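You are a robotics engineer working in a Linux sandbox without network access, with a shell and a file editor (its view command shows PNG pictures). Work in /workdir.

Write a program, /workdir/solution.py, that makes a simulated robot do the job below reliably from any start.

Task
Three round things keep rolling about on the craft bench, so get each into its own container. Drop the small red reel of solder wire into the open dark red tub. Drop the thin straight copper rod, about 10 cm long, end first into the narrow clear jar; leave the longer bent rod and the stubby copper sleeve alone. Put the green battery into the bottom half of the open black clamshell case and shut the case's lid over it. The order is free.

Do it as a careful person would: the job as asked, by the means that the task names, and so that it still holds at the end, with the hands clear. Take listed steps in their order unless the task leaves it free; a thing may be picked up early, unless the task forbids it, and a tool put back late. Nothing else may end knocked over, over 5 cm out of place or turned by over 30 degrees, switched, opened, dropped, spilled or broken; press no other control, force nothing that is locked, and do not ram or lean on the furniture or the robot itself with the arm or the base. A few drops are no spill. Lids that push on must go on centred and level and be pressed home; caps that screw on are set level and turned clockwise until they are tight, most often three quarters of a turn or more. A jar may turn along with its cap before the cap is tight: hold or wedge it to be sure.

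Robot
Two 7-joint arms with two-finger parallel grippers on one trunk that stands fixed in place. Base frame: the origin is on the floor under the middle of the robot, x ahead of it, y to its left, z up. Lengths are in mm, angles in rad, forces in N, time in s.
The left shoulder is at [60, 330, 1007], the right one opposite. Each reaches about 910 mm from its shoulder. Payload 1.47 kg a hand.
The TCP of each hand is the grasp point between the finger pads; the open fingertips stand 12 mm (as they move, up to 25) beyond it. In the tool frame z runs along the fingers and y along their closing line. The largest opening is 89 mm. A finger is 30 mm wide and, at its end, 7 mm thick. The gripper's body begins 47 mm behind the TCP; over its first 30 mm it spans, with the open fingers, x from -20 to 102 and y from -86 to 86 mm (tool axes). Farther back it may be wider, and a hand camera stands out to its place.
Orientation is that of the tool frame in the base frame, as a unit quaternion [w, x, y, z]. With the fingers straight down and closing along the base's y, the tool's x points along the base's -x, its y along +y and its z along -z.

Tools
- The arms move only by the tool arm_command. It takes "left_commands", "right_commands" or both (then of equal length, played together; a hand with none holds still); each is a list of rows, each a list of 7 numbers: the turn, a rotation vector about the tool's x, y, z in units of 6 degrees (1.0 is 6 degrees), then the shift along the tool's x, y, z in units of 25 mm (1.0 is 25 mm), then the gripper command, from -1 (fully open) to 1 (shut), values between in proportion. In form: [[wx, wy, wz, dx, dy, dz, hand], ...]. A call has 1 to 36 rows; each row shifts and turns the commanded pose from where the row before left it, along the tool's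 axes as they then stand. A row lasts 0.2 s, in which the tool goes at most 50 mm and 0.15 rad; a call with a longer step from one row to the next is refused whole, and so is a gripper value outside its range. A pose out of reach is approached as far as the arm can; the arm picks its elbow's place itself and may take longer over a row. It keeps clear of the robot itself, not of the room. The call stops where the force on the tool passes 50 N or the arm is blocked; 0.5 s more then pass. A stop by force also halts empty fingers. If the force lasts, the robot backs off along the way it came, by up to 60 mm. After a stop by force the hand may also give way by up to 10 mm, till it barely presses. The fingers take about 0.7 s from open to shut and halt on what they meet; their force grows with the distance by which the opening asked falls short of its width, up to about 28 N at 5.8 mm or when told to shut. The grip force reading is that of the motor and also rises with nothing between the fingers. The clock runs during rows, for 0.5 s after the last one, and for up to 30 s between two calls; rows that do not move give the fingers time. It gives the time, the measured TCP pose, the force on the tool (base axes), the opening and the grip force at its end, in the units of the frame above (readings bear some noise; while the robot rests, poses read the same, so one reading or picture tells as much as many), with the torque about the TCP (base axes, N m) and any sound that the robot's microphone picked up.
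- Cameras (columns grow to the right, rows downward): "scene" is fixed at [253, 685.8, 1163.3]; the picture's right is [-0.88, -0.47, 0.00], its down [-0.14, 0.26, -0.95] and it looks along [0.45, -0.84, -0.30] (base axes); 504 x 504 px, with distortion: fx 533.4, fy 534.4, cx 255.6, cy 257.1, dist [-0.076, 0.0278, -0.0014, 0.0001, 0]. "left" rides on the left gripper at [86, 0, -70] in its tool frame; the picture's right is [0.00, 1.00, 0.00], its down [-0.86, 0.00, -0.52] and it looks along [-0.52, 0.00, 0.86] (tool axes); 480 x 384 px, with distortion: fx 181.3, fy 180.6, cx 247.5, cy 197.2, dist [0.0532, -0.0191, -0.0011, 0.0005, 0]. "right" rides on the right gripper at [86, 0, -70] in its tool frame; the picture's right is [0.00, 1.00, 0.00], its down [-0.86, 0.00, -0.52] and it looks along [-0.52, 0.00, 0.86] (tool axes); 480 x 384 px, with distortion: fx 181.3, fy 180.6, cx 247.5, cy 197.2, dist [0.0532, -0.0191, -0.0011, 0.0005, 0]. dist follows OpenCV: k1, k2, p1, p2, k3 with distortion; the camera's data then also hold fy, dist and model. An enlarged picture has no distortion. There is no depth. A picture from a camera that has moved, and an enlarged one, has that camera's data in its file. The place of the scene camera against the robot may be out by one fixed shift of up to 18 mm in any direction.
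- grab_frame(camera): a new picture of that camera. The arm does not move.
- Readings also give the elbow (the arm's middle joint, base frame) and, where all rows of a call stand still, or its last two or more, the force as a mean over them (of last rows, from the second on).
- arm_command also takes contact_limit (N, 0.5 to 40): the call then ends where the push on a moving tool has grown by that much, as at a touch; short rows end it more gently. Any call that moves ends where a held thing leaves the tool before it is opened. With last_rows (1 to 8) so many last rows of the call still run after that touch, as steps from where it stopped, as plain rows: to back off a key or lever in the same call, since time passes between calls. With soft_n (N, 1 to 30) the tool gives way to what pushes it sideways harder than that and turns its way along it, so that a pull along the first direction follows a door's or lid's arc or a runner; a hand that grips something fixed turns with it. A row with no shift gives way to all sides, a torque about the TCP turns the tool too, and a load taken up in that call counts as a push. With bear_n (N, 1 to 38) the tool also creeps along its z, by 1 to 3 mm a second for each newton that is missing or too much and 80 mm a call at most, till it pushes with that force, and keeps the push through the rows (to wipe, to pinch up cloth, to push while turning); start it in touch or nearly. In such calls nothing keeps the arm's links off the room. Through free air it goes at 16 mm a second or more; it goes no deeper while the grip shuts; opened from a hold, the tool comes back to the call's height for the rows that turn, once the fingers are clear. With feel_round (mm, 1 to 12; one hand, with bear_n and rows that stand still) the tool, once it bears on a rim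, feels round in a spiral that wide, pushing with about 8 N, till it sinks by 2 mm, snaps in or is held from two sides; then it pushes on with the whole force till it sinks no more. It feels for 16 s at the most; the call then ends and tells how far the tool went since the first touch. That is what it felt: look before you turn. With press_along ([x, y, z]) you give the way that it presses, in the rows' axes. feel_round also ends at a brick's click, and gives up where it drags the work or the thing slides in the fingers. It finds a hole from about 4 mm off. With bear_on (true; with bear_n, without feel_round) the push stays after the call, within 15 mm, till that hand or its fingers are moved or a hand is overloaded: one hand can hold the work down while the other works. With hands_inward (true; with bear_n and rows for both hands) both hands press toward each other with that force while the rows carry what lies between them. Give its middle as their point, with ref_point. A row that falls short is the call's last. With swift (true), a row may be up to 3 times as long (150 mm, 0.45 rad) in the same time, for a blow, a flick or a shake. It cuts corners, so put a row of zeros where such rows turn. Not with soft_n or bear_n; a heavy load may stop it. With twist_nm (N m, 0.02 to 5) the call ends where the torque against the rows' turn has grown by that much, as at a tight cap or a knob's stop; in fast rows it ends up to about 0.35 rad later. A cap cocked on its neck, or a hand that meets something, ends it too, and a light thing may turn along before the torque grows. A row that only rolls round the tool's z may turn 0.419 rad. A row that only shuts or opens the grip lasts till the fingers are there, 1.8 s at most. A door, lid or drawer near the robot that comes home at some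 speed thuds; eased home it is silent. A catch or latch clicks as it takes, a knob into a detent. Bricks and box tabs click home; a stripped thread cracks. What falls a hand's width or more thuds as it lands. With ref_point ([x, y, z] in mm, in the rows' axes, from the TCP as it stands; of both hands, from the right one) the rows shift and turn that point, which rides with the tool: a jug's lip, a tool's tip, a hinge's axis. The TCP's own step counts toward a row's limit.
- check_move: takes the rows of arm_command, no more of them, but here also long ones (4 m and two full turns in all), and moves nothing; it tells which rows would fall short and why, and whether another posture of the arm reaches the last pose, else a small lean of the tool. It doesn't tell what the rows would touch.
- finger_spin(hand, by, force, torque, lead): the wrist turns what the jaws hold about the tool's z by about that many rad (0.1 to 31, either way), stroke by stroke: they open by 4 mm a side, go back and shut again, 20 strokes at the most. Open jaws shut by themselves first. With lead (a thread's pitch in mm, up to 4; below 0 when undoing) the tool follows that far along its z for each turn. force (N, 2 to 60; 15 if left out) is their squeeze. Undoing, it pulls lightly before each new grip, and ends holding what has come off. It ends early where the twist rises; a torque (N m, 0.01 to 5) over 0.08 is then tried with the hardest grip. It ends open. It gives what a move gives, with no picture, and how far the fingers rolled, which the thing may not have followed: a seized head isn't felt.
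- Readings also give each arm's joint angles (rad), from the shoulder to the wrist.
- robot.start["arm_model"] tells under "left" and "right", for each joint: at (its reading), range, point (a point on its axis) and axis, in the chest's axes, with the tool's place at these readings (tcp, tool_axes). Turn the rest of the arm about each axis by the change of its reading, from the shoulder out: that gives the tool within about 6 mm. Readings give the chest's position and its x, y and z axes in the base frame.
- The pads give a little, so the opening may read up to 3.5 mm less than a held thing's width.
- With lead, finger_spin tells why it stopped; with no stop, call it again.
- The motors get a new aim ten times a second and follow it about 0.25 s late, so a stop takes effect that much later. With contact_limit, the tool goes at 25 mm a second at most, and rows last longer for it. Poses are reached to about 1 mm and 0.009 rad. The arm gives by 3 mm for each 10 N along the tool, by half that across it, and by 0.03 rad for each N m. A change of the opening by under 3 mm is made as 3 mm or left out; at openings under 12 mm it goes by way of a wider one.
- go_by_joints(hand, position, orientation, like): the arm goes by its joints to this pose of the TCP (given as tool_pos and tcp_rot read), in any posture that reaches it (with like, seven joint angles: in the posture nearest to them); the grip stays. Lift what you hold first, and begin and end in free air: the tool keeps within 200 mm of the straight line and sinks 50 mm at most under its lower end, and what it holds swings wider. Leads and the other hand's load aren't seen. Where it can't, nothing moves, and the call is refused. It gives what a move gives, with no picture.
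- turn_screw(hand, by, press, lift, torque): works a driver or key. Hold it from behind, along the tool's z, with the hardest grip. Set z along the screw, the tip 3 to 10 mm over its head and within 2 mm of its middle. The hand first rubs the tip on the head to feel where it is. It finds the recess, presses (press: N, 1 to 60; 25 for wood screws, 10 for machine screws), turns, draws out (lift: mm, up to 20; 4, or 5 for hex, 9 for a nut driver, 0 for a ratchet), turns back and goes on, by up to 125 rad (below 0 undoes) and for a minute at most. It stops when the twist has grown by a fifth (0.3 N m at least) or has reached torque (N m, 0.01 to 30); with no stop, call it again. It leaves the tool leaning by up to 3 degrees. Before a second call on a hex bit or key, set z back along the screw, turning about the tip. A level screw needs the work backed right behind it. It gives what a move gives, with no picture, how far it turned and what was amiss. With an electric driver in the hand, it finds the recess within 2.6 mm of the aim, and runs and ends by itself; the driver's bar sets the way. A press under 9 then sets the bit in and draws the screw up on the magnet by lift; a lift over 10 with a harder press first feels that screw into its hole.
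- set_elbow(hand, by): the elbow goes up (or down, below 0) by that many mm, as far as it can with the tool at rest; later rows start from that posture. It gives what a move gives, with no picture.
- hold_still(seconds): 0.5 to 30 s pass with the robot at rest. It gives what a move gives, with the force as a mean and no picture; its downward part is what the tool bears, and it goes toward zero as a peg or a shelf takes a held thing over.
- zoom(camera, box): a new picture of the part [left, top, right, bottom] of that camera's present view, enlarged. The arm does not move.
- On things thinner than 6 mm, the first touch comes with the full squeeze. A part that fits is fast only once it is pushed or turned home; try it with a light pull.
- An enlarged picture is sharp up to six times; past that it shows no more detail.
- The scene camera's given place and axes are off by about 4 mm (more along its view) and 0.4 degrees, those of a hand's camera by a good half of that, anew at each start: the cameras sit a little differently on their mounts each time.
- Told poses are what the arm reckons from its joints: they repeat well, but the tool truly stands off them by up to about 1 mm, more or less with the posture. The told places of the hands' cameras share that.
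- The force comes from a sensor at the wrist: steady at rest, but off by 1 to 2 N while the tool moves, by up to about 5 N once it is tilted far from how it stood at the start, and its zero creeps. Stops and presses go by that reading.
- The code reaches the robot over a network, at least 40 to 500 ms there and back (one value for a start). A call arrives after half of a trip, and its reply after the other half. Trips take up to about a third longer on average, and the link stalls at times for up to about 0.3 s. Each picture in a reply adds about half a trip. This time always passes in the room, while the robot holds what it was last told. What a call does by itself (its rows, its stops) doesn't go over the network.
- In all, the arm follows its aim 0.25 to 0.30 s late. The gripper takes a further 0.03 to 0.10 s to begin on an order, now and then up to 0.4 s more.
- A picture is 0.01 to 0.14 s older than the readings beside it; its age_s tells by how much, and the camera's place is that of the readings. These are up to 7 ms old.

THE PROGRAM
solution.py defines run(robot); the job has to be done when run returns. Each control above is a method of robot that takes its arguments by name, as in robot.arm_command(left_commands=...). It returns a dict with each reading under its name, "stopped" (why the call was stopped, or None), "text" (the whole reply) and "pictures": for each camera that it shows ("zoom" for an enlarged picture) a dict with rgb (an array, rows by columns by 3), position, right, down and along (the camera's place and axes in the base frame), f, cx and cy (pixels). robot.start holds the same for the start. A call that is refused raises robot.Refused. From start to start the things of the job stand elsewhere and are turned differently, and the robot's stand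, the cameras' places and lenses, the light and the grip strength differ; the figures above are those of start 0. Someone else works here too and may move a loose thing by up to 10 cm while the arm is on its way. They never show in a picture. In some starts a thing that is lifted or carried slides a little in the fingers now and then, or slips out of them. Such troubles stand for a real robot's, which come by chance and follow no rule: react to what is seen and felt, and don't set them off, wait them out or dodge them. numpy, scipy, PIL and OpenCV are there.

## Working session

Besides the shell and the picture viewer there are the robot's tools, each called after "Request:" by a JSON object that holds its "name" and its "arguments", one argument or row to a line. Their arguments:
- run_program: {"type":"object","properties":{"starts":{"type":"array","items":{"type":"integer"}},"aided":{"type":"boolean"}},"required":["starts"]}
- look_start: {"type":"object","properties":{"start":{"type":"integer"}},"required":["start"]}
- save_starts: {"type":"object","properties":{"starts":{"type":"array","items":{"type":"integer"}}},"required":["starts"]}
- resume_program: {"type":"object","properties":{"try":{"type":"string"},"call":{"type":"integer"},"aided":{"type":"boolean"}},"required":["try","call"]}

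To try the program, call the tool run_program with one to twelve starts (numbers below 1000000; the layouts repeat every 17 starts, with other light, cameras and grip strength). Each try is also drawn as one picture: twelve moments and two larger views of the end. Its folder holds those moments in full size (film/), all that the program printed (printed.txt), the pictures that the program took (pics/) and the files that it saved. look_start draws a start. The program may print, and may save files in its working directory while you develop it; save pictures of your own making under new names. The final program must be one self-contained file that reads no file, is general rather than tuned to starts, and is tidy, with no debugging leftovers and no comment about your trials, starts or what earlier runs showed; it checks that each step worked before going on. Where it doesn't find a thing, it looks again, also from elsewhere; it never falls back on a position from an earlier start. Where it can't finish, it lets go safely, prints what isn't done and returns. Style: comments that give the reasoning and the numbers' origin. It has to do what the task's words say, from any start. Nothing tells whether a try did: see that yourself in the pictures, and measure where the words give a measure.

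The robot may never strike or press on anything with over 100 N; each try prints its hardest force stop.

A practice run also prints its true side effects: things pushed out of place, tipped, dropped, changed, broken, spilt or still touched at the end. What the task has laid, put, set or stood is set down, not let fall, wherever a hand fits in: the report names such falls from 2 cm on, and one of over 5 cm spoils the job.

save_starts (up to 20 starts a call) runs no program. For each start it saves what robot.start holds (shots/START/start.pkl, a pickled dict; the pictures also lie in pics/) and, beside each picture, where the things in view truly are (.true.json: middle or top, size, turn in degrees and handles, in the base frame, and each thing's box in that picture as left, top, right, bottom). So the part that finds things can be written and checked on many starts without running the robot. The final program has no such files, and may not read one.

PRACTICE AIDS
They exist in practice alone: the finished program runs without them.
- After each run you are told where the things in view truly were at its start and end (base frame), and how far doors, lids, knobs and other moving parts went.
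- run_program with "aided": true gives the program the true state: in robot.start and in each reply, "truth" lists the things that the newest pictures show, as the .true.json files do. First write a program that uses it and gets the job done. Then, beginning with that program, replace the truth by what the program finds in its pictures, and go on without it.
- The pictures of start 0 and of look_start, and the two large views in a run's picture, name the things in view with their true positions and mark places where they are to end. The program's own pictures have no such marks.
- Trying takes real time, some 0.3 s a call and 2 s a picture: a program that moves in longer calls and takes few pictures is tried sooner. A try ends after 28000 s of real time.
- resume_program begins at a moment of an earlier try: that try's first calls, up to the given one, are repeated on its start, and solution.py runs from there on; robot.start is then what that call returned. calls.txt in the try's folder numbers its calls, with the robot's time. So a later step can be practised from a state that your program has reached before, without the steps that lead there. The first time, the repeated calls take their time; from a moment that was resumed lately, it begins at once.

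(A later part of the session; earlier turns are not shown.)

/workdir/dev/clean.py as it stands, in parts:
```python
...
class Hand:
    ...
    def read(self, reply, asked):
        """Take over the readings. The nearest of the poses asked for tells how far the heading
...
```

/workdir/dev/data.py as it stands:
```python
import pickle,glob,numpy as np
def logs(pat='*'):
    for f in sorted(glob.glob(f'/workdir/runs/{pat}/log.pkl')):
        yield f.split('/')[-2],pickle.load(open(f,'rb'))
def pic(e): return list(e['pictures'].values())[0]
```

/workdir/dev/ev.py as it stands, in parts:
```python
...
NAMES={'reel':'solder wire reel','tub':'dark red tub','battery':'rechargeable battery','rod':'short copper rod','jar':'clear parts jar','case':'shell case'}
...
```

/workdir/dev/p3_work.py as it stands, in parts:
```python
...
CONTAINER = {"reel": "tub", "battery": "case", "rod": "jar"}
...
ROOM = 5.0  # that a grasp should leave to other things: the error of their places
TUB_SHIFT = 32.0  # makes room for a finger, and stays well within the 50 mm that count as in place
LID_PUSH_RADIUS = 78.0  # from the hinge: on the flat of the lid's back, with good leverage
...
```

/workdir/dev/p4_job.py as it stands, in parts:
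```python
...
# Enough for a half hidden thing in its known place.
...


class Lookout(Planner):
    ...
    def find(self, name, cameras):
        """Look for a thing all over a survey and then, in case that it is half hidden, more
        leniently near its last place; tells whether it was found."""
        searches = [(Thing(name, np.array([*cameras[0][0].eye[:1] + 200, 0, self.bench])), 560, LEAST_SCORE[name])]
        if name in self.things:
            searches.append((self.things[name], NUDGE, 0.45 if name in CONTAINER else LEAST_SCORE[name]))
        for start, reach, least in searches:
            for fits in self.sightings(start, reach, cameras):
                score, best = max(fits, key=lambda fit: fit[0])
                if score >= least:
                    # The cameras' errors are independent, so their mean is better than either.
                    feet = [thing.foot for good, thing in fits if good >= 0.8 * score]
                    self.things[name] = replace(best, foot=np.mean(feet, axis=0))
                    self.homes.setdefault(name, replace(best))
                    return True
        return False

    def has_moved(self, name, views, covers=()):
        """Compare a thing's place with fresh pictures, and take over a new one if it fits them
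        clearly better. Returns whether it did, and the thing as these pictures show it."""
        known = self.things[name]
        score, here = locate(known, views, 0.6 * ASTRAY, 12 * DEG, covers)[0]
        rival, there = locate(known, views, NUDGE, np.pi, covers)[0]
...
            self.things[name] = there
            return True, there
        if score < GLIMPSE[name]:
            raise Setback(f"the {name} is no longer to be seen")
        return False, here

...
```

Request:
{"name": "run_program", "arguments": {
  "starts": [122,125,126,127,128,129],
  "aided": true
}}

```text
start 122: the program ran to its end; ended at 533 s after 299 calls; force stops 0; side effects: none; picture: runs/014_start122/film.png
truly, at the start (base frame, mm): solder wire reel middle [609.0, -45.0, 739.0], turned 180.0 degrees; dark red tub middle [740.0, 150.0, 767.0], turned 180.0 degrees; rechargeable battery middle [610.0, 90.0, 732.0], turned 180.0 degrees; shell case top [746.0, -136.0, 727.0], turned -162.0 degrees; short copper rod middle [680.0, 15.0, 728.0], turned 180.0 degrees; clear parts jar middle [800.0, 20.0, 771.0], turned 180.0 degrees; clamshell case lid middle [770.0, -214.0, 809.0], turned to 95.0 degrees (shut 0.0, open 95.0); copper sleeve middle [630.0, -290.0, 729.0], turned 180.0 degrees
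truly, at the end (base frame, mm): solder wire reel middle [758.0, 180.0, 743.0], turned -145.0 degrees; dark red tub middle [737.0, 190.0, 767.0], turned -176.0 degrees; rechargeable battery middle [706.0, -150.0, 734.0], turned 174.0 degrees; short copper rod middle [803.0, 22.0, 779.0], turned -100.0 degrees; clear parts jar middle [800.0, 20.0, 771.0], turned 180.0 degrees; clamshell case lid middle [746.0, -135.0, 779.0], turned to -0.0 degrees (shut 0.0, open 95.0); copper sleeve middle [630.0, -290.0, 729.0], turned 180.0 degrees; black clamshell case middle [746.0, -136.0, 739.0], turned -162.0 degrees; pliers middle [698.0, -403.0, 731.0], turned -175.0 degrees; grey bench mat middle [802.0, 253.0, 724.0], turned 180.0 degrees; cross screwdriver middle [670.0, -500.0, 738.0], turned -176.0 degrees; bent copper rod middle [839.0, 293.0, 727.0], turned 176.0 degrees
truly, parts that move: clamshell case lid turns from 0 (shut) to 95 (open) degrees: 95 at the start, -0 to 95 on the way, -0 at the end
SABOTAGE battery [674. 171.] 77 True
   now [675.0, 160.0, 732.0] -104.0 tub [739.0, 151.0, 767.0] nudged [6. 3.] call 73
SABOTAGE rod [762.  48.] 75 True
   now [761.0, 45.0, 728.0] -105.0 tub [759.0, 152.0, 767.0] nudged [-0. -0.] call 122

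start 125: the program ran to its end; ended at 372 s after 216 calls; force stops 0; side effects: none; picture: runs/014_start125/film.png
truly, at the start (base frame, mm): solder wire reel middle [609.0, -45.0, 739.0], turned 180.0 degrees; dark red tub middle [740.0, 150.0, 767.0], turned 180.0 degrees; rechargeable battery middle [610.0, 90.0, 732.0], turned 180.0 degrees; shell case top [746.0, -136.0, 727.0], turned -162.0 degrees; short copper rod middle [680.0, 15.0, 728.0], turned 180.0 degrees; clear parts jar middle [800.0, 20.0, 771.0], turned 180.0 degrees; clamshell case lid middle [770.0, -214.0, 809.0], turned to 95.0 degrees (shut 0.0, open 95.0)
truly, at the end (base frame, mm): solder wire reel middle [758.0, 149.0, 743.0], turned -159.0 degrees; dark red tub middle [746.0, 151.0, 767.0], turned -177.0 degrees; rechargeable battery middle [742.0, -140.0, 734.0], turned -124.0 degrees; short copper rod middle [807.0, 19.0, 779.0], turned -168.0 degrees; clear parts jar middle [800.0, 20.0, 771.0], turned 180.0 degrees; clamshell case lid middle [746.0, -135.0, 779.0], turned to -0.0 degrees (shut 0.0, open 95.0); copper sleeve middle [630.0, -290.0, 729.0], turned 180.0 degrees; black clamshell case middle [746.0, -136.0, 739.0], turned -162.0 degrees; pliers middle [698.0, -403.0, 731.0], turned -175.0 degrees; grey bench mat middle [802.0, 253.0, 724.0], turned 180.0 degrees; cross screwdriver middle [670.0, -500.0, 738.0], turned -176.0 degrees; bent copper rod middle [839.0, 293.0, 727.0], turned 176.0 degrees
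truly, parts that move: clamshell case lid turns from 0 (shut) to 95 (open) degrees: 95 at the start, -0 to 95 on the way, -0 at the end
SABOTAGE battery [685. 104.] -36 True
   now [677.0, 113.0, 732.0] 142.0 tub [740.0, 150.0, 767.0] nudged [-0. -0.] call 65
SABOTAGE rod [640.  56.] -23 True
   now [635.0, 57.0, 728.0] 159.0 tub [746.0, 151.0, 767.0] nudged [-0. -0.] call 126

start 126: the program ran to its end; ended at 413 s after 241 calls; force stops 0; side effects: none; picture: runs/014_start126/film.png
truly, at the start (base frame, mm): solder wire reel middle [609.0, -95.0, 739.0], turned 180.0 degrees; dark red tub middle [740.0, 100.0, 767.0], turned 180.0 degrees; rechargeable battery middle [610.0, 40.0, 732.0], turned 180.0 degrees; shell case top [746.0, -186.0, 727.0], turned -162.0 degrees; short copper rod middle [680.0, -35.0, 728.0], turned 180.0 degrees; clear parts jar middle [800.0, -30.0, 771.0], turned 180.0 degrees; clamshell case lid middle [770.0, -264.0, 809.0], turned to 95.0 degrees (shut 0.0, open 95.0); copper sleeve middle [630.0, -340.0, 729.0], turned 180.0 degrees
truly, at the end (base frame, mm): solder wire reel middle [739.0, 98.0, 743.0], turned -162.0 degrees; dark red tub middle [740.0, 98.0, 767.0], turned 179.0 degrees; rechargeable battery middle [740.0, -186.0, 734.0], turned -128.0 degrees; short copper rod middle [801.0, -31.0, 779.0], turned -84.0 degrees; clear parts jar middle [800.0, -30.0, 771.0], turned 180.0 degrees; clamshell case lid middle [746.0, -185.0, 779.0], turned to -0.0 degrees (shut 0.0, open 95.0); copper sleeve middle [630.0, -340.0, 729.0], turned 180.0 degrees; black clamshell case middle [746.0, -186.0, 739.0], turned -162.0 degrees; grey bench mat middle [802.0, 203.0, 724.0], turned 180.0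 degrees; 35 mm steel nail middle [679.0, 446.0, 728.0], turned 180.0 degrees; pliers middle [698.0, -453.0, 731.0], turned -175.0 degrees; 45 mm steel nail middle [725.0, 433.0, 728.0], turned 150.0 degrees; bent copper rod middle [839.0, 243.0, 727.0], turned 176.0 degrees
truly, parts that move: clamshell case lid turns from 0 (shut) to 95 (open) degrees: 95 at the start, -0 to 95 on the way, -0 at the end
SABOTAGE battery [691.  22.] 33 True
   now [690.0, 21.0, 732.0] -147.0 tub [740.0, 98.0, 767.0] nudged [-0. -0.] call 65
SABOTAGE rod [728.  -6.] -26 True
   now [727.0, -5.0, 728.0] 155.0 tub [740.0, 98.0, 767.0] nudged [-0. -0.] call 121

start 127: the program ran to its end; ended at 476 s after 263 calls; force stops 0; side effects: none; picture: runs/014_start127/film.png
truly, at the start (base frame, mm): solder wire reel middle [609.0, -45.0, 739.0], turned 180.0 degrees; dark red tub middle [740.0, 150.0, 767.0], turned 180.0 degrees; rechargeable battery middle [610.0, 90.0, 732.0], turned 180.0 degrees; shell case top [746.0, -136.0, 727.0], turned -162.0 degrees; short copper rod middle [680.0, 15.0, 728.0], turned 180.0 degrees; clear parts jar middle [800.0, 20.0, 771.0], turned 180.0 degrees; clamshell case lid middle [770.0, -214.0, 809.0], turned to 95.0 degrees (shut 0.0, open 95.0); copper sleeve middle [630.0, -290.0, 729.0], turned 180.0 degrees
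truly, at the end (base frame, mm): solder wire reel middle [751.0, 163.0, 743.0], turned -128.0 degrees; dark red tub middle [762.0, 164.0, 767.0], turned -178.0 degrees; rechargeable battery middle [746.0, -137.0, 734.0], turned -124.0 degrees; shell case top [746.0, -136.0, 727.0], turned -162.0 degrees; short copper rod middle [804.0, 9.0, 779.0], turned -97.0 degrees; clear parts jar middle [804.0, 18.0, 771.0], turned 179.0 degrees; clamshell case lid middle [746.0, -135.0, 779.0], turned to -0.0 degrees (shut 0.0, open 95.0); copper sleeve middle [630.0, -290.0, 729.0], turned 180.0 degrees; black clamshell case middle [746.0, -136.0, 739.0], turned -162.0 degrees; pliers middle [698.0, -403.0, 731.0], turned -175.0 degrees; grey bench mat middle [802.0, 253.0, 724.0], turned 180.0 degrees; cross screwdriver middle [670.0, -500.0, 738.0], turned -176.0 degrees
truly, parts that move: clamshell case lid turns from 0 (shut) to 95 (open) degrees: 95 at the start, -0 to 95 on the way, -0 at the end
SABOTAGE battery [697.  35.] -32 True
   now [688.0, 42.0, 732.0] 149.0 tub [740.0, 149.0, 767.0] nudged [-0. -0.] call 65
SABOTAGE rod [727.  68.] -55 True
   now [725.0, 70.0, 728.0] 128.0 tub [741.0, 149.0, 767.0] nudged [-0. -0.] call 121

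start 128: the program ran to its end; ended at 436 s after 234 calls; force stops 0; side effects: none; picture: runs/014_start128/film.png
truly, at the start (base frame, mm): solder wire reel middle [659.0, -95.0, 739.0], turned 180.0 degrees; dark red tub middle [790.0, 100.0, 767.0], turned 180.0 degrees; rechargeable battery middle [660.0, 40.0, 732.0], turned 180.0 degrees; shell case top [796.0, -186.0, 727.0], turned -162.0 degrees; short copper rod middle [730.0, -35.0, 728.0], turned 180.0 degrees; clear parts jar middle [850.0, -30.0, 771.0], turned 180.0 degrees; clamshell case lid middle [820.0, -264.0, 809.0], turned to 95.0 degrees (shut 0.0, open 95.0)
truly, at the end (base frame, mm): solder wire reel middle [788.0, 124.0, 743.0], turned -171.0 degrees; dark red tub middle [784.0, 127.0, 767.0], turned 173.0 degrees; rechargeable battery middle [794.0, -176.0, 734.0], turned 132.0 degrees; short copper rod middle [852.0, -34.0, 779.0], turned -133.0 degrees; clear parts jar middle [850.0, -30.0, 771.0], turned 180.0 degrees; clamshell case lid middle [796.0, -185.0, 779.0], turned to -0.0 degrees (shut 0.0, open 95.0); copper sleeve middle [680.0, -340.0, 729.0], turned 180.0 degrees; black clamshell case middle [796.0, -186.0, 739.0], turned -162.0 degrees; grey bench mat middle [852.0, 203.0, 724.0], turned 180.0 degrees; pliers middle [748.0, -453.0, 731.0], turned -175.0 degrees
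truly, parts that move: clamshell case lid turns from 0 (shut) to 95 (open) degrees: 95 at the start, -0 to 95 on the way, -0 at the end
SABOTAGE battery [759.  22.] -10 True
   now [752.0, 29.0, 732.0] 171.0 tub [788.0, 98.0, 767.0] nudged [-0. -0.] call 65
SABOTAGE rod [765. -14.] -45 True
   now [766.0, -15.0, 728.0] 134.0 tub [784.0, 127.0, 767.0] nudged [-0. -0.] call 114

start 129: the program ran to its end; ended at 372 s after 211 calls; force stops 0; side effects: none; picture: runs/014_start129/film.png
truly, at the start (base frame, mm): solder wire reel middle [609.0, -45.0, 739.0], turned 180.0 degrees; dark red tub middle [740.0, 150.0, 767.0], turned 180.0 degrees; rechargeable battery middle [610.0, 90.0, 732.0], turned 180.0 degrees; shell case top [746.0, -136.0, 727.0], turned -162.0 degrees; short copper rod middle [680.0, 15.0, 728.0], turned 180.0 degrees; clear parts jar middle [800.0, 20.0, 771.0], turned 180.0 degrees; clamshell case lid middle [770.0, -214.0, 809.0], turned to 95.0 degrees (shut 0.0, open 95.0); copper sleeve middle [630.0, -290.0, 729.0], turned 180.0 degrees; black clamshell case middle [746.0, -136.0, 739.0], turned -162.0 degrees
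truly, at the end (base frame, mm): solder wire reel middle [730.0, 148.0, 743.0], turned -130.0 degrees; dark red tub middle [740.0, 149.0, 767.0], turned 180.0 degrees; rechargeable battery middle [744.0, -135.0, 734.0], turned -123.0 degrees; shell case top [746.0, -136.0, 727.0], turned -162.0 degrees; short copper rod middle [801.0, 18.0, 779.0], turned -100.0 degrees; clear parts jar middle [800.0, 20.0, 771.0], turned 180.0 degrees; clamshell case lid middle [746.0, -135.0, 779.0], turned to -0.0 degrees (shut 0.0, open 95.0); copper sleeve middle [630.0, -290.0, 729.0], turned 180.0 degrees; black clamshell case middle [746.0, -136.0, 739.0], turned -162.0 degrees; pliers middle [698.0, -403.0, 731.0], turned -175.0 degrees; grey bench mat middle [802.0, 253.0, 724.0], turned 180.0 degrees; cross screwdriver middle [670.0, -500.0, 738.0], turned -176.0 degrees; bent copper rod middle [839.0, 293.0, 727.0], turned 176.0 degrees
truly, parts that move: clamshell case lid turns from 0 (shut) to 95 (open) degrees: 95 at the start, -0 to 95 on the way, -0 at the end
SABOTAGE battery [660. 111.] 51 True
   now [660.0, 110.0, 732.0] -130.0 tub [740.0, 149.0, 767.0] nudged [-0. -0.] call 65
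SABOTAGE rod [675.  58.] -37 True
   now [676.0, 60.0, 728.0] 144.0 tub [740.0, 149.0, 767.0] nudged [-0. -0.] call 121
```

```bash
cd /workdir; for s in 122 127; do echo == $s; grep -E 'MOVED|SETBACK|SABOT|approach|feel (pick|make|insert)|held' runs/014_start$s/notes.txt | sed -e 's/ loc has_moved//; s/rechargeable //; s/short copper //; s/\.0\([],]\)/\1/g; s/feel pick_up//' | awk '$1>=120'; done; python3 dev/stats.py '013*' '014*' | grep -v -E ' 9 ok'
```

```text
== 122
122 SABOTAGED
130  approach rod 0 None
130  approach rod 0 None
135  feel make_room left False dz -0.4 tip 783.4 w 0.0 [ 10.  -2. -14.]
136    MOVED solder wire reel [773, 152, 743] -> [751, 187, 745] -162.0 2
136    MOVED dark red tub [759, 152, 767] -> [737, 187, 769] -178.0 2
136    MOVED battery [675, 160, 732] -> [666, 162, 732] -98.0 42
136  feel make_room left False dz 1.0 tip 784.8 w 0.0 [ 10.  -3. -14.]
149  approach battery 0 None
149  approach battery 0 None
154  feel make_room left False dz 0.8 tip 782.1 w 0.0 [ 20.  -4. -12.]
155    MOVED solder wire reel [749, 186, 743] -> [783, 156, 753] -148.0 23
155    MOVED dark red tub [736, 186, 767] -> [771, 162, 785] -179.0 22
155  feel make_room left False dz -0.1 tip 781.1 w 0.0 [ 20.  -4. -12.]
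156    MOVED solder wire reel [783, 156, 753] -> [775, 162, 743] -150.0 0
156    MOVED dark red tub [771, 162, 785] -> [754, 173, 767] 179.0 0
172  approach battery 8 ('right', [180, 45, -20], 13, 0)
175   right True dz 17.9 tip 724.4 w 26.7 [22. 43. 90.]
223  approach rod 0 None
223  approach rod 0 None
228  feel make_room left False dz -0.2 tip 783.5 w 0.0 [ 10.  -2. -12.]
229    MOVED solder wire reel [775, 162, 743] -> [758, 180, 743] -145.0 0
229    MOVED dark red tub [755, 173, 767] -> [737, 190, 767] -176.0 0
229  feel make_room left False dz 0.6 tip 784.4 w 0.0 [  9.  -2. -12.]
242  approach rod 0 None
242  approach rod 0 None
246  approach rod 21 ('right', [0, 30, -4], 13, -43)
249   right True dz 18.5 tip 724.9 w 18.9 [11. 29. 76.]
252 SETBACK None
272  approach rod 68 ('right', [0, 17, 0], 24, -37)
275   right True dz 18.9 tip 725.2 w 30.1 [13. 10. 37.]
281  held 0.89 tip change [ 1. -0.  3.] angle 18 err [ 2.  0. -3.] (94, 90)
282  feel insert_rod right False dz 0.3 tip 878.5 w 5.9 [ 72.  13. 190.]
283  feel insert_rod right False dz -0.2 tip 858.2 w 5.9 [ 72.  13. 190.]
284  held 0.88 tip change [-1.  0. -1.] angle 16 err [ 3.  1. -2.] (168, 90)
285  feel insert_rod right False dz -0.5 tip 817.9 w 5.9 [ 72.  13. 190.]
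286    MOVED rod [803, 21, 807] -> [803, 22, 779] -94.0 90
== 127
121 SABOTAGED
129  approach rod 0 None
129  approach rod 0 None
134  feel make_room left False dz -0.4 tip 783.9 w 0.0 [ 10.  -2. -15.]
135    MOVED solder wire reel [731, 149, 743] -> [752, 163, 746] -128.0 3
135    MOVED dark red tub [741, 149, 767] -> [763, 165, 770] -178.0 3
135  feel make_room left False dz 0.2 tip 784.5 w 0.0 [  9.  -3. -15.]
136    MOVED solder wire reel [752, 163, 746] -> [751, 163, 743] -128.0 0
136    MOVED dark red tub [763, 165, 770] -> [762, 164, 767] -178.0 0
152  approach battery 308 ('right', [0, 10, 0], 24, 0)
155   right True dz 20.2 tip 727.0 w 37.7 [10.  1.  4.]
203  approach rod 0 None
203  approach rod 0 None
207  approach rod 96 ('left', [0, 15, 4], 24, 43)
210   left True dz 18.3 tip 725.2 w 30.0 [ 13.  -9. -51.]
213 SETBACK None
233  approach rod 64 ('left', [0, 17, 0], 24, -37)
236   left True dz 18.3 tip 725.2 w 30.0 [ 15.  -8. -27.]
242  held 0.83 tip change [-2. -0.  6.] angle 17 err [ 7. -1. -2.] (88, 90)
245  held 0.73 tip change [ 0.  0. -0.] angle 16 err [ 6. -2. -3.] (147, 90)
246  feel insert_rod left False dz -0.5 tip 878.2 w 6.0 [  72.  -10. -188.]
247  feel insert_rod left False dz -0.2 tip 858.8 w 6.0 [  73.   -9. -187.]
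248  held 0.65 tip change [1. 0. 4.] angle 23 err [ 4. -1. -6.] (155, 91)
249  feel insert_rod left False dz 0.7 tip 819.6 w 6.0 [  73.  -10. -188.]
250    MOVED rod [805, 17, 811] -> [804, 12, 779] -104.0 90
<genexpr> battery lying 2  far         13 score 0.67(start122:128) med 0.84 max 0.91(start120:153) next 0.35
<genexpr> battery lying 2  ok         295 score 0.18(start125:233) med 0.89 max 0.97(start122:166) next 0.34 err 16(start128:146)
<genexpr> case  2  far                 10 score 0.38(start125:214) med 0.64 max 0.67(start128:69) next 0.00
<genexpr> case  2  ok                 338 score 0.34(start127:6) med 0.61 max 0.94(start122:6) next 0.00 err 15(start124:62)
<genexpr> jar  1  ok                  222 score 0.42(start128:232) med 0.50 max 0.59(start123:7) next 0.28 err 11(start128:8)
<genexpr> reel  2  ok                  52 score 0.76(start129:8) med 0.85 max 0.96(start122:8) next 0.35 err 6(start125:8)
<genexpr> reel lying 2  ok             52 score 0.22(start129:8) med 0.47 max 0.67(start128:8) next 0.57 err 15(start128:8)
<genexpr> rod lying 2  far              2 score 0.35(start122:130) med 0.48 max 0.62(start122:130) next 0.00
<genexpr> rod lying 2  ok             382 score 0.55(start122:130) med 0.94 max 0.97(start128:180) next 0.60 err 13(start120:129)
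<genexpr> tub  2  far                   1 score 0.73(start125:130) med 0.73 max 0.73(start125:130) next 0.00
<genexpr> tub  2  ok                  251 score 0.51(start122:238) med 0.75 max 0.93(start124:6) next 0.34 err 16(start125:100)
has_moved battery lying 1 130 ok       37 score 0.54(start123:78) med 0.86 max 0.91(start120:48) next 0.00 err 13(start125:48)
has_moved case  2 130 ok               33 score 0.38(start127:165) med 0.55 max 0.72(start121:227) next 0.54 err 9(start126:172)
has_moved jar  1 130 ok                23 score 0.32(start120:227) med 0.47 max 0.60(start125:139) next 0.36 err 7(start125:147)
has_moved reel  1 130 ok               13 score 0.51(start129:15) med 0.74 max 0.83(start121:39) next 0.20 err 6(start127:15)
has_moved rod lying 1 130 ok           36 score 0.76(start120:134) med 0.89 max 0.96(start122:247) next 0.59 err 7(start120:134)
has_moved tub  2 130 ok                24 score 0.25(start129:27) med 0.40 max 0.62(start128:24) next 0.34 err 15(start129:27)
held                                   23 score 0.61(start123:223) med 0.76 max 0.89(start122:281) next 0.00 err 7(start127:242)
injar     far                          96 score 0.00(start129:10) med 0.04 max 0.14(start124:121) next 0.00
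injar     ok                           11 score 0.61(start127:263) med 0.70 max 0.81(start121:275) next 0.00 err 0(start120:242)
is_inside battery lying 1  ok          11 score 0.84(start125:185) med 0.86 max 0.93(start122:188) next 0.00 err 4(start124:86)
is_inside battery lying 2  far        152 score 0.00(start120:153) med 0.06 max 0.13(start124:41) next 0.13
is_inside reel  2  far                 26 score 0.00(start129:8) med 0.00 max 0.00(start124:8) next 0.00
is_inside reel lying 1  ok             12 score 0.36(start128:31) med 0.48 max 0.57(start123:31) next 0.34 err 11(start125:31)
is_inside reel lying 2  far            26 score 0.00(start129:8) med 0.00 max 0.00(start120:8) next 0.00
sightings battery lying 2  far          6 score 0.67(start122:128) med 0.88 max 0.91(start120:127) next 0.42
sightings battery lying 2  ok         148 score 0.18(start125:233) med 0.89 max 0.97(start122:166) next 0.17 err 14(start127:71)
sightings case  2  far                  6 score 0.64(start128:176) med 0.64 max 0.67(start128:69) next 0.62
sightings case  2  ok                 168 score 0.55(start126:183) med 0.76 max 0.94(start122:164) next 0.67 err 12(start120:125)
sightings jar  4  ok                  111 score 0.32(start120:238) med 0.44 max 0.59(start124:117) next 0.35 err 9(start128:6)
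sightings reel  2  ok                  26 score 0.76(start129:8) med 0.85 max 0.96(start122:8) next 0.38 err 6(start125:8)
sightings reel lying 2  ok             26 score 0.51(start128:8) med 0.59 max 0.67(start128:8) next 0.59 err 16(start128:8)
sightings rod lying 2  far              1 score 0.62(start122:130) med 0.62 max 0.62(start122:130) next 0.58
sightings rod lying 2  ok             191 score 0.65(start122:296) med 0.94 max 0.97(start128:148) next 0.73 err 13(start120:129)
sightings tub  2  far                   1 score 0.73(start125:130) med 0.73 max 0.73(start125:130) next 0.00
sightings tub  2  ok                  125 score 0.51(start122:238) med 0.74 max 0.93(start124:6) next 0.42 err 16(start125:100)
```

```bash
cd /workdir; python3 - <<'E'
exec(open('/workdir/dev/ev.py').read())
for name,log in logs('014_start127'):
    last=None
    for e in log:
        c=e['truth'].get(NAMES['jar'],{}).get('centre')
        if c!=last: print(e['n'],e['tag'][:4],c); last=c
E
python3 - <<'E'
p='/workdir/dev/p3_work.py'; s=open(p).read()
s=s.replace('TUB_SHIFT = 32.0','TUB_SHIFT = 28.0')
open(p,'w').write(s)
p='/workdir/dev/p4_job.py'; s=open(p).read()
s=s.replace('''# Enough for a half hidden thing in its known place.
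GLIMPSE = {"reel": 0.27, "battery": 0.27, "rod": 0.27, "tub": 0.2, "case": 0.25, "jar": 0.24}
''','''# A thing that is half hidden gets about half as much. That is enough near its last place, and a
# glimpse is enough in that very place.
HALF_HIDDEN, GLIMPSE = 0.4, 0.2
''')
s=s.replace('0.45 if name in CONTAINER else LEAST_SCORE[name]','HALF_HIDDEN if name in CONTAINER else LEAST_SCORE[name]')
s=s.replace('if rival > score + 0.15 and rival > 1.5 * GLIMPSE[name]:','if rival > max(score + 0.15, HALF_HIDDEN):')
s=s.replace('        if score < GLIMPSE[name]:\n','        if score < GLIMPSE * LEAST_SCORE[name]:\n')
open(p,'w').write(s)
E
grep -n "GLIMPSE" dev/p4_job.py
```

```text
0 ['run', '<module>', '_run_code', '_run_module_as_main'] [800.0, 20.0, 771.0]
118 ['zoom', 'survey', 'transfer', 'work'] [802.0, 20.0, 771.0]
222 ['zoom', 'survey', 'take_stock', 'work'] [804.0, 18.0, 771.0]
19:HALF_HIDDEN, GLIMPSE = 0.4, 0.2
117:        if score < GLIMPSE * LEAST_SCORE[name]:
133:            if score > GLIMPSE[name] and container.distance(thing.middle) < 0:
```

```bash
cd /workdir/dev; cat build.sh; cat -n p4_job.py
```

```text
#!/bin/sh
cd /workdir/dev
cat p1_geometry.py p2_sight.py p3_work.py p4_job.py > clean.py
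case "$1" in
spy) cat clean.py p5_spy.py > ../solution.py;;
sab) cat clean.py p5_spy.py p6_sabotage.py > ../solution.py;;
*) cp clean.py ../solution.py;;
esac
python3 -m py_compile ../solution.py; python3 -m pyflakes clean.py 2>/dev/null; wc -l ../solution.py
     1	
     2	
     3	# ---------------------------------------------------------------------------------------------
     4	# Keeping track of the bench
     5	# ---------------------------------------------------------------------------------------------
     6	
     7	# The hands look from (ahead, aside), this high above the bench and leaning forward so that their
     8	# cameras face down. The later lookouts see behind the containers and out to the sides.
     9	LOOKOUTS = ((500, 200), (630, 130), (420, 420))
    10	LOOKOUT_HEIGHT, LOOKOUT_LEAN = 280.0, 40 * DEG
    11	SURVEY_BOXES = ((10, 30, 250, 222), (230, 30, 470, 222))  # the picture above the fingers, in two halves
    12	NUDGE = 130.0  # a thing may be moved by 100 mm, and then roll a little
    13	ASTRAY = 16.0  # a thing seen this far from its place has moved: twice the cameras' worst error
    14	# Least scores for a thing anywhere on the bench: between what it gets in full view, and what the
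    15	# things that look most like it get.
    16	LEAST_SCORE = {"reel": 0.6, "battery": 0.6, "rod": 0.8, "tub": 0.55, "case": 0.62, "jar": 0.33}
    17	# A thing that is half hidden gets about half as much. That is enough near its last place, and a
    18	# glimpse is enough in that very place.
    19	HALF_HIDDEN, GLIMPSE = 0.4, 0.2
    20	
    21	
    22	class Lookout(Planner):
    23	    """Moves the cameras about, and keeps the places of the things up to date."""
    24	
    25	    def __init__(self, robot):
    26	        super().__init__()
    27	        self.robot = robot
    28	        self.hands = [Hand(robot, "left"), Hand(robot, "right")]
    29	        self.homes = {}  # the things as they were first seen
    30	
    31	    def other(self, hand):
    32	        return self.hands[1 - self.hands.index(hand)]
    33	
    34	    def zoom(self, hand, box, target):
    35	        reply = self.robot.zoom(camera=hand.name, box=[int(edge) for edge in box])
    36	        return View(reply["pictures"]["zoom"], target, self.hands)
    37	
    38	    def look(self, hand, point, radius):
    39	        return self.zoom(hand, hand.box_round(point, radius), point)
    40	
    41	    def covers(self):
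    42	        return [hull for name in ("tub", "case") if name in self.things for hull in self.things[name].hulls()]
    43	
    44	    def park(self, hand, pose):
    45	        """Take an empty hand to a pose high above the bench."""
    46	        if self.bench is not None:
    47	            if np.allclose(hand.pose, pose, atol=(3, 3, 3, 0.05, 0.05, 0.05)):
    48	                return
    49	            path = self.route(hand.pose, pose, hand.balls())
    50	            if hand.can_follow(path):
    51	                return hand.move(path, 240)
    52	            hand.follow([shifted(hand.pose, UP * max(0, pose[2] - hand.pose[2]))])
    53	        hand.go_by_joints(pose)
    54	
    55	    def stand_by(self, hand, *things):
    56	        """Take the idle hand to the side of the things, which leaves the other's body and arm
    57	        100 mm of room, and turn its camera toward the last of them."""
    58	        aside = hand.side * (max(hand.side * thing.foot[1] for thing in things) + 290)
    59	        place = [things[-1].foot[0] - 210, aside, self.bench + LOOKOUT_HEIGHT + 50]
    60	        self.park(hand, shifted(leaning(-hand.side * 40 * DEG, 52 * DEG), place))
    61	
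    62	    def survey(self, ahead, aside):
    63	        """For each hand, pictures of all that it sees from this lookout. Until the bench has been
    64	        seen, the hands stay as high as the shoulders."""
    65	        height = self.hands[0].shoulder[2] if self.bench is None else self.bench + LOOKOUT_HEIGHT
    66	        # The hand that is farther in has to make room first.
    67	        for hand in sorted(self.hands, key=lambda hand: hand.side * hand.pose[1]):
    68	            self.park(hand, shifted(leaning(0.0, LOOKOUT_LEAN), [ahead, hand.side * aside, height]))
    69	        middle = np.array([ahead + 200, 0, height - LOOKOUT_HEIGHT])
    70	        cameras = [[self.zoom(hand, box, middle) for box in SURVEY_BOXES] for hand in self.hands]
    71	        if self.bench is None:
    72	            self.bench = bench_height(*cameras, highest=height - 60)
    73	        return cameras
    74	
    75	    def sightings(self, start, reach, cameras):
    76	        """For each likely place of a thing, the likeliest first, how each camera sees it there."""
    77	        name = start.name
    78	        if name == "jar":
    79	            # Glass is too faint for one wide picture: both together name the likely places, and
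    80	            # close-ups decide.
    81	            return ([locate(jar, [self.look(hand, jar.middle, 70)], 12)[0] for hand in self.hands]
    82	                    for _, jar in locate(start, cameras[0] + cameras[1], reach)[:3])
    83	        # One camera alone may take the case's lid for its bottom, so the two are weighed together.
    84	        covers = self.covers() if name in CONTAINER else ()
    85	        postures = {"reel": (False, True)}.get(name, (name in CONTAINER,))
    86	        likely = [locate(replace(start, lying=lying), views, reach, covers=covers)[0][1]
    87	                  for lying, views in product(postures, cameras)]
    88	        return sorted(([locate(thing, views, 12, 12 * DEG, covers)[0] for views in cameras] for thing in likely),
    89	                      key=lambda fits: -sum(score for score, _ in fits))
    90	
    91	    def find(self, name, cameras):
    92	        """Look for a thing all over a survey and then, in case that it is half hidden, more
    93	        leniently near its last place; tells whether it was found."""
    94	        searches = [(Thing(name, np.array([*cameras[0][0].eye[:1] + 200, 0, self.bench])), 560, LEAST_SCORE[name])]
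    95	        if name in self.things:
    96	            searches.append((self.things[name], NUDGE, HALF_HIDDEN if name in CONTAINER else LEAST_SCORE[name]))
    97	        for start, reach, least in searches:
    98	            for fits in self.sightings(start, reach, cameras):
    99	                score, best = max(fits, key=lambda fit: fit[0])
   100	                if score >= least:
   101	                    # The cameras' errors are independent, so their mean is better than either.
   102	                    feet = [thing.foot for good, thing in fits if good >= 0.8 * score]
   103	                    self.things[name] = replace(best, foot=np.mean(feet, axis=0))
   104	                    self.homes.setdefault(name, replace(best))
   105	                    return True
   106	        return False
   107	
   108	    def has_moved(self, name, views, covers=()):
   109	        """Compare a thing's place with fresh pictures, and take over a new one if it fits them
   110	        clearly better. Returns whether it did, and the thing as these pictures show it."""
   111	        known = self.things[name]
   112	        score, here = locate(known, views, 0.6 * ASTRAY, 12 * DEG, covers)[0]
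   113	        rival, there = locate(known, views, NUDGE, np.pi, covers)[0]
   114	        if rival > max(score + 0.15, HALF_HIDDEN):
   115	            self.things[name] = there
   116	            return True, there
   117	        if score < GLIMPSE * LEAST_SCORE[name]:
   118	            raise Setback(f"the {name} is no longer to be seen")
   119	        return False, here
   120	
   121	    def container_has_moved(self, name):
   122	        views = [self.look(hand, self.things[name].middle, 190) for hand in self.hands]
   123	        return self.has_moved(name, views)[0]
   124	
   125	    def is_inside(self, name, cameras):
   126	        """Whether the pictures show a thing in its container."""
   127	        container = self.things[CONTAINER[name]]
   128	        if name == "rod":
   129	            # It takes both cameras to tell a rod in the jar from one behind it.
   130	            return rod_in_jar_score(container, [self.look(hand, container.middle, 80) for hand in self.hands]) > 0.5
   131	        for lying, views in product((True, False) if name == "reel" else (True,), cameras):
   132	            score, thing = locate(Thing(name, container.foot + UP * FLOOR, 0.0, lying), views, CASE_LENGTH / 2)[0]
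   133	            if score > GLIMPSE[name] and container.distance(thing.middle) < 0:
   134	                return True
   135	        return False
   136	
   137	
   138	# ---------------------------------------------------------------------------------------------
   139	# The job
   140	# ---------------------------------------------------------------------------------------------
   141	
   142	# The rod comes last: the hand lies almost on its side for it, and needs the room that the reel,
   143	# the battery and the open lid take up.
   144	STEPS = {"reel": "the reel is not in the tub", "battery": "the battery is not in the case",
   145	         "lid": "the case is not shut", "rod": "the rod is not in the jar"}
   146	ATTEMPTS = 6  # for each step
   147	# How far above its release pose a load is clear of the container's rim.
   148	ABOVE_RIM = {"reel": 75.0, "battery": 43.0, "rod": 100.0}
   149	
   150	
   151	class Job(Lookout):
   152	    def __init__(self, robot):
   153	        super().__init__(robot)
   154	        self.done = set()
   155	        self.lid_pushed = False
   156	        self.lowest_touch = np.inf
   157	
   158	    def work(self):
   159	        """Look the bench over and do one step, until all are done or have had their attempts."""
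   160	        attempts = dict.fromkeys(STEPS, 0)
   161	        for _ in range(ATTEMPTS * len(STEPS)):
   162	            try:
   163	                missing = self.take_stock()
   164	                possible = [step for step in STEPS if step not in self.done and attempts[step] < ATTEMPTS
   165	                            and not missing & {step, CONTAINER.get(step, "case")}
   166	                            and (step != "lid" or "battery" in self.done)]
   167	                if not possible:
   168	                    break
   169	                # After two failures the other steps get their turn: they may clear the way.
   170	                step = min(possible, key=lambda step: attempts[step] // 2)
   171	                attempts[step] += 1
   172	                self.shut_lid() if step == "lid" else self.transfer(step)
   173	            except (Setback, self.robot.Refused) as trouble:
   174	                print(f"Starting over: {trouble}")
   175	                self.let_go()
   176	        for step, lack in STEPS.items():
   177	            if step not in self.done:
   178	                print(f"Not done: {lack}.")
   179	
   180	    def take_stock(self):
   181	        """Find all that is still needed, from further lookouts if need be, and note what is in
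   182	        its container. Returns the names of what could not be found."""
   183	        missing = {"tub", "jar", *CONTAINER, *([] if "lid" in self.done else ["case"])} - self.done
   184	        for lookout in LOOKOUTS:
   185	            cameras = self.survey(*lookout)
   186	            for name in (*CONTAINER.values(), *CONTAINER):
   187	                if name not in missing:
   188	                    continue
   189	                if CONTAINER.get(name) in self.things and self.is_inside(name, cameras):
   190	                    self.finish(name)
   191	                # A lid that was pushed part of the way no longer looks like the open case's.
   192	                if name in self.done or self.find(name, cameras) or (name == "case" and self.lid_pushed):
   193	                    missing.remove(name)
   194	            if not missing:
   195	                break
   196	        return missing
   197	
   198	    def finish(self, name):
   199	        self.done.add(name)
   200	        self.things.pop(name, None)
   201	
   202	    def transfer(self, name):
   203	        thing = self.things[name]
   204	        direct = self.approach(thing, self.transfers(self.hands, thing))
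   205	        way = direct or self.approach(thing, self.rescues(self.hands, thing, self.homes[name], ROOM))
   206	        if not way and self.make_room(thing):
   207	            return
   208	        # As a last resort the fingers may brush what is in the way.
   209	        way = way or self.approach(thing, self.rescues(self.hands, thing, self.homes[name], -2 * ROOM))
   210	        if not way:
   211	            raise Setback(f"neither hand can get at the {name}")
   212	        hand, style, goal = way
   213	        self.pick_up(hand, name, style)
   214	        try:
   215	            if not direct:
   216	                hand.load.origin = goal
   217	                self.let_go()
   218	            elif name == "rod":
   219	                self.insert_rod(hand)
   220	            else:
   221	                self.set_down(hand)
   222	        finally:
   223	            if name in self.things and not hand.load:
   224	                self.things[name].foot[:2] = hand.pose[:2]  # where to look for it next
   225	
   226	    def approach(self, thing, options):
   227	        """Bring a hand up to the thing for the first option that check_move confirms all the way
   228	        to its goal, and return that option's hand, style and goal."""
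   229	        for _, hand, style, goal in options[:16]:
   230	            self.stand_by(self.other(hand), thing, self.things[CONTAINER[thing.name]])
   231	            grasp, load = self.grasp(thing, style)
   232	            path = self.route(hand.pose, drawn_back(grasp, HOVER), hand_balls(load.width + style.slack))
   233	            carry = self.route(drawn_back(grasp, CLUTTER), shifted(goal, UP * ABOVE_RIM[thing.name]),
   234	                               np.vstack([hand_balls(load.width), load.balls()]), skip=(thing.name,))
   235	            if hand.can_follow([*path, grasp, *carry, goal]):
   236	                hand.opening = load.width + style.slack
   237	                hand.move(path)
   238	                return hand, style, goal
   239	        return None
   240	
   241	    def make_room(self, thing):
   242	        """Slide the tub away from a thing beside it, if that helps; tells whether it did."""
   243	        tub = self.things["tub"]
   244	        nearest = min(thing.spine(), key=tub.distance)
   245	        goal = np.append(self.homes["tub"].foot[:2] + TUB_SHIFT * unit((tub.foot - nearest)[:2]), self.bench)
   246	        if tub.distance(nearest) > 60 or np.linalg.norm(goal - tub.foot) < ASTRAY:
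   247	            return False
   248	        for _, hand, (inside, at_wall) in self.tub_pushes(self.hands, goal):
   249	            self.stand_by(self.other(hand), tub)
   250	            path = self.route(hand.pose, shifted(inside, UP * HOVER), hand_balls(0))
   251	            if hand.can_follow([*path, inside, at_wall]):
   252	                hand.opening = 0
   253	                hand.move(path)
   254	                if not hand.feel(inside):
   255	                    hand.feel(at_wall, force=6)  # it slides with about 2 N
   256	                hand.move([inside, path[-1]], 100)
   257	                return True
   258	        return False
   259	
   260	    def pick_up(self, hand, name, style):
   261	        view = self.look(hand, self.things[name].middle, 100)
   262	        moved, self.things[name] = self.has_moved(name, [view], self.covers())
   263	        if moved:
   264	            raise Setback(f"the {name} has moved")
   265	        grasp, load = self.grasp(self.things[name], style)
   266	        hand.move([drawn_back(grasp, HOVER)])
   267	        # The pictures give the bench's height to within 10 mm; the fingers feel the rest.
   268	        touched = hand.feel(drawn_back(grasp, -18))
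   269	        error = hand.pose[2] - grasp[2]
   270	        if touched and error < 12:
   271	            load.origin[2] += error
   272	            hand.move([load.origin])
   273	            hand.set_jaws(0)
   274	            if abs(hand.width - load.width) < 4:  # the pads give by up to 3.5 mm
   275	                hand.load = load
   276	                self.felt_bench(self.bench + error)
   277	                return hand.move([drawn_back(hand.pose, CLUTTER)], 100)
   278	            hand.set_jaws(load.width + style.slack)
   279	        hand.move([drawn_back(hand.pose, CLUTTER)], 100)
   280	        raise Setback(f"the fingers missed the {name}")
   281	
   282	    def felt_bench(self, height):
   283	        """The lowest touch so far is the bench; higher ones were on something that lies on it."""
   284	        self.bench = self.lowest_touch = min(self.lowest_touch, height)
   285	        for thing in self.things.values():
   286	            thing.foot[2] = self.bench
   287	
   288	    def carry(self, hand, above, margin):
   289	        """Carry the load to `above(release pose)`; returns the release pose. Of equal ones that
   290	        is taken which turns the hand least."""
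   291	        options = [(cost + 0.05 * abs(pose[5] - hand.pose[5]) / DEG, pose)
   292	                   for cost, pose in self.releases(hand, hand.load)]
   293	        for _, release in cheapest(options)[:12]:
   294	            path = self.route(hand.pose, above(release), hand.balls(), (hand.load.name,), margin)
   295	            if hand.can_follow(path + [release]):
   296	                hand.move(path, 100)
   297	                return release
   298	        raise Setback(f"the {CONTAINER[hand.load.name]} is out of reach")
   299	
   300	    def set_down(self, hand):
   301	        """Lower the reel or the battery into its container, by touch, and let go of it there."""
   302	        name, container = hand.load.name, CONTAINER[hand.load.name]
   303	        for _ in range(3):
   304	            release = self.carry(hand, lambda pose: shifted(pose, UP * ABOVE_RIM[name]), 14)
   305	            if self.container_has_moved(container):
   306	                continue
   307	            touched = hand.feel(shifted(release, -15 * UP))
   308	            # A touch far too early is the load on the rim. The battery has to meet the floor; the
   309	            # tub is too deep for that, and the reel drops the last 2 cm.
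   310	            arrived = hand.pose[2] < release[2] + 15 and (touched or name == "reel")
   311	            if not self.container_has_moved(container) and arrived:
   312	                break
   313	            hand.move([shifted(hand.pose, UP * (release[2] + ABOVE_RIM[name] - hand.pose[2]))], 100)
   314	        else:
   315	            raise Setback(f"the {name} did not go into the {container}")
   316	        if touched and name == "reel":
   317	            hand.move([shifted(hand.pose, UP * 3)])  # the opening fingers must not lever on the rim
   318	        hand.release(8 if name == "reel" else 12)
   319	        hand.move([shifted(hand.pose, UP * 110)])
   320	        if self.is_inside(name, [[self.look(hand, self.things[container].middle, 100)]]):
   321	            self.finish(name)
   322	
   323	    def sight_rod(self, hand):
   324	        """See from the side how the rod sits in the fingers and where the jar is; returns how far
   325	        the rod's tip is off the jar's axis."""
   326	        view = self.look(self.other(hand), self.things["jar"].foot + UP * JAR_HEIGHT, 150)
   327	        _, seen = self.has_moved("jar", [view])
   328	        # Shifting the camera until it shows the jar in its place takes its error out of the rod's.
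   329	        jar = self.things["jar"]
   330	        view.eye += jar.foot - seen.foot
   331	        score, load = locate_held_rod(hand.load, hand.pose, [view])
   332	        if score < 0.45:  # it gets 0.7 or more in full view
   333	            raise Setback("the rod is not to be seen in the fingers")
   334	        hand.load = load
   335	        return np.linalg.norm((to_base(hand.pose, load.free_end) - jar.foot)[:2])
   336	
   337	    def insert_rod(self, hand):
   338	        """A rod that misses would tip the light jar without being felt, so the other hand watches
   339	        it above the mouth and again when it is a third of the way in."""
   340	        def entry(release, height):
   341	            return placed(release, hand.load.free_end, self.things["jar"].foot + UP * (JAR_HEIGHT + height))
   342	
   343	        for _ in range(5):
   344	            release = self.carry(hand, lambda pose: entry(pose, 30), 25)
   345	            aimed, at_mouth = hand.pose, entry(release, 0)
   346	            if self.sight_rod(hand) > 5:  # a third of the 15 mm that the mouth leaves round the rod
   347	                continue
   348	            blocked = hand.feel(at_mouth) or hand.feel(at_mouth + (release - at_mouth) / 3)
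   349	            if not blocked and self.sight_rod(hand) < JAR_MOUTH_RADIUS - ROD_RADIUS:
   350	                break
   351	            hand.move([aimed], 60)
   352	        else:
   353	            raise Setback("the rod did not go into the jar")
   354	        if hand.feel(release):
   355	            hand.move([shifted(hand.pose, UP * 3)])
   356	        hand.release(14)
   357	        hand.move([shifted(hand.pose, UP * 40)], 100)
   358	
   359	    def shut_lid(self):
   360	        case = self.things["case"]
   361	        for _, hand, arc in self.lid_pushes(self.hands)[:12]:
   362	            self.stand_by(self.other(hand), case)
   363	            approach = self.route(hand.pose, shifted(arc[0], UP * 80), hand_balls(0))
   364	            if hand.can_follow(approach + arc):
   365	                break
   366	        else:
   367	            raise Setback("neither hand can get behind the lid")
   368	        hand.opening = 0
   369	        hand.move(approach)
   370	        if not self.lid_pushed and self.container_has_moved("case"):
   371	            raise Setback("the case has moved")
   372	        self.lid_pushed = True
   373	        # The lid swings with under 1 N, so 8 N means that something is in the way.
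   374	        if hand.feel(arc[0]) or hand.follow(arc, 25, contact_limit=8):
   375	            raise Setback("the hand met something on its way round the hinge")
   376	        touched = hand.feel(shifted(hand.pose, -18 * UP), speed=5, force=5)
   377	        gap = lowest_fingertip(hand.pose, 0) - (self.bench + CASE_HEIGHT + LID_DEPTH)
   378	        hand.move([shifted(hand.pose, UP * 60)], 100)
   379	        # The bench's height is known to 3 mm, counting the mat that it may have been felt on.
   380	        if not touched or abs(gap) > 4:
   381	            raise Setback("the lid did not come to rest on the case")
   382	        case.lid = 0.0
   383	        self.done.add("lid")
   384	
   385	    def let_go(self):
   386	        """Lay a held thing down, by touch, where it came from."""
   387	        for hand in self.hands:
   388	            if hand.load:
   389	                origin = hand.load.origin
   390	                hand.follow(self.route(hand.pose, shifted(origin, UP * HOVER), hand.balls(), (hand.load.name,)), 100)
   391	                hand.follow([shifted(hand.pose, UP * (origin[2] - 10 - hand.pose[2]))], 25, contact_limit=3)
   392	                hand.release(13)
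   393	                hand.follow([shifted(hand.pose, UP * HOVER)], 100)
   394	
   395	
   396	def run(robot):
   397	    Job(robot).work()
```

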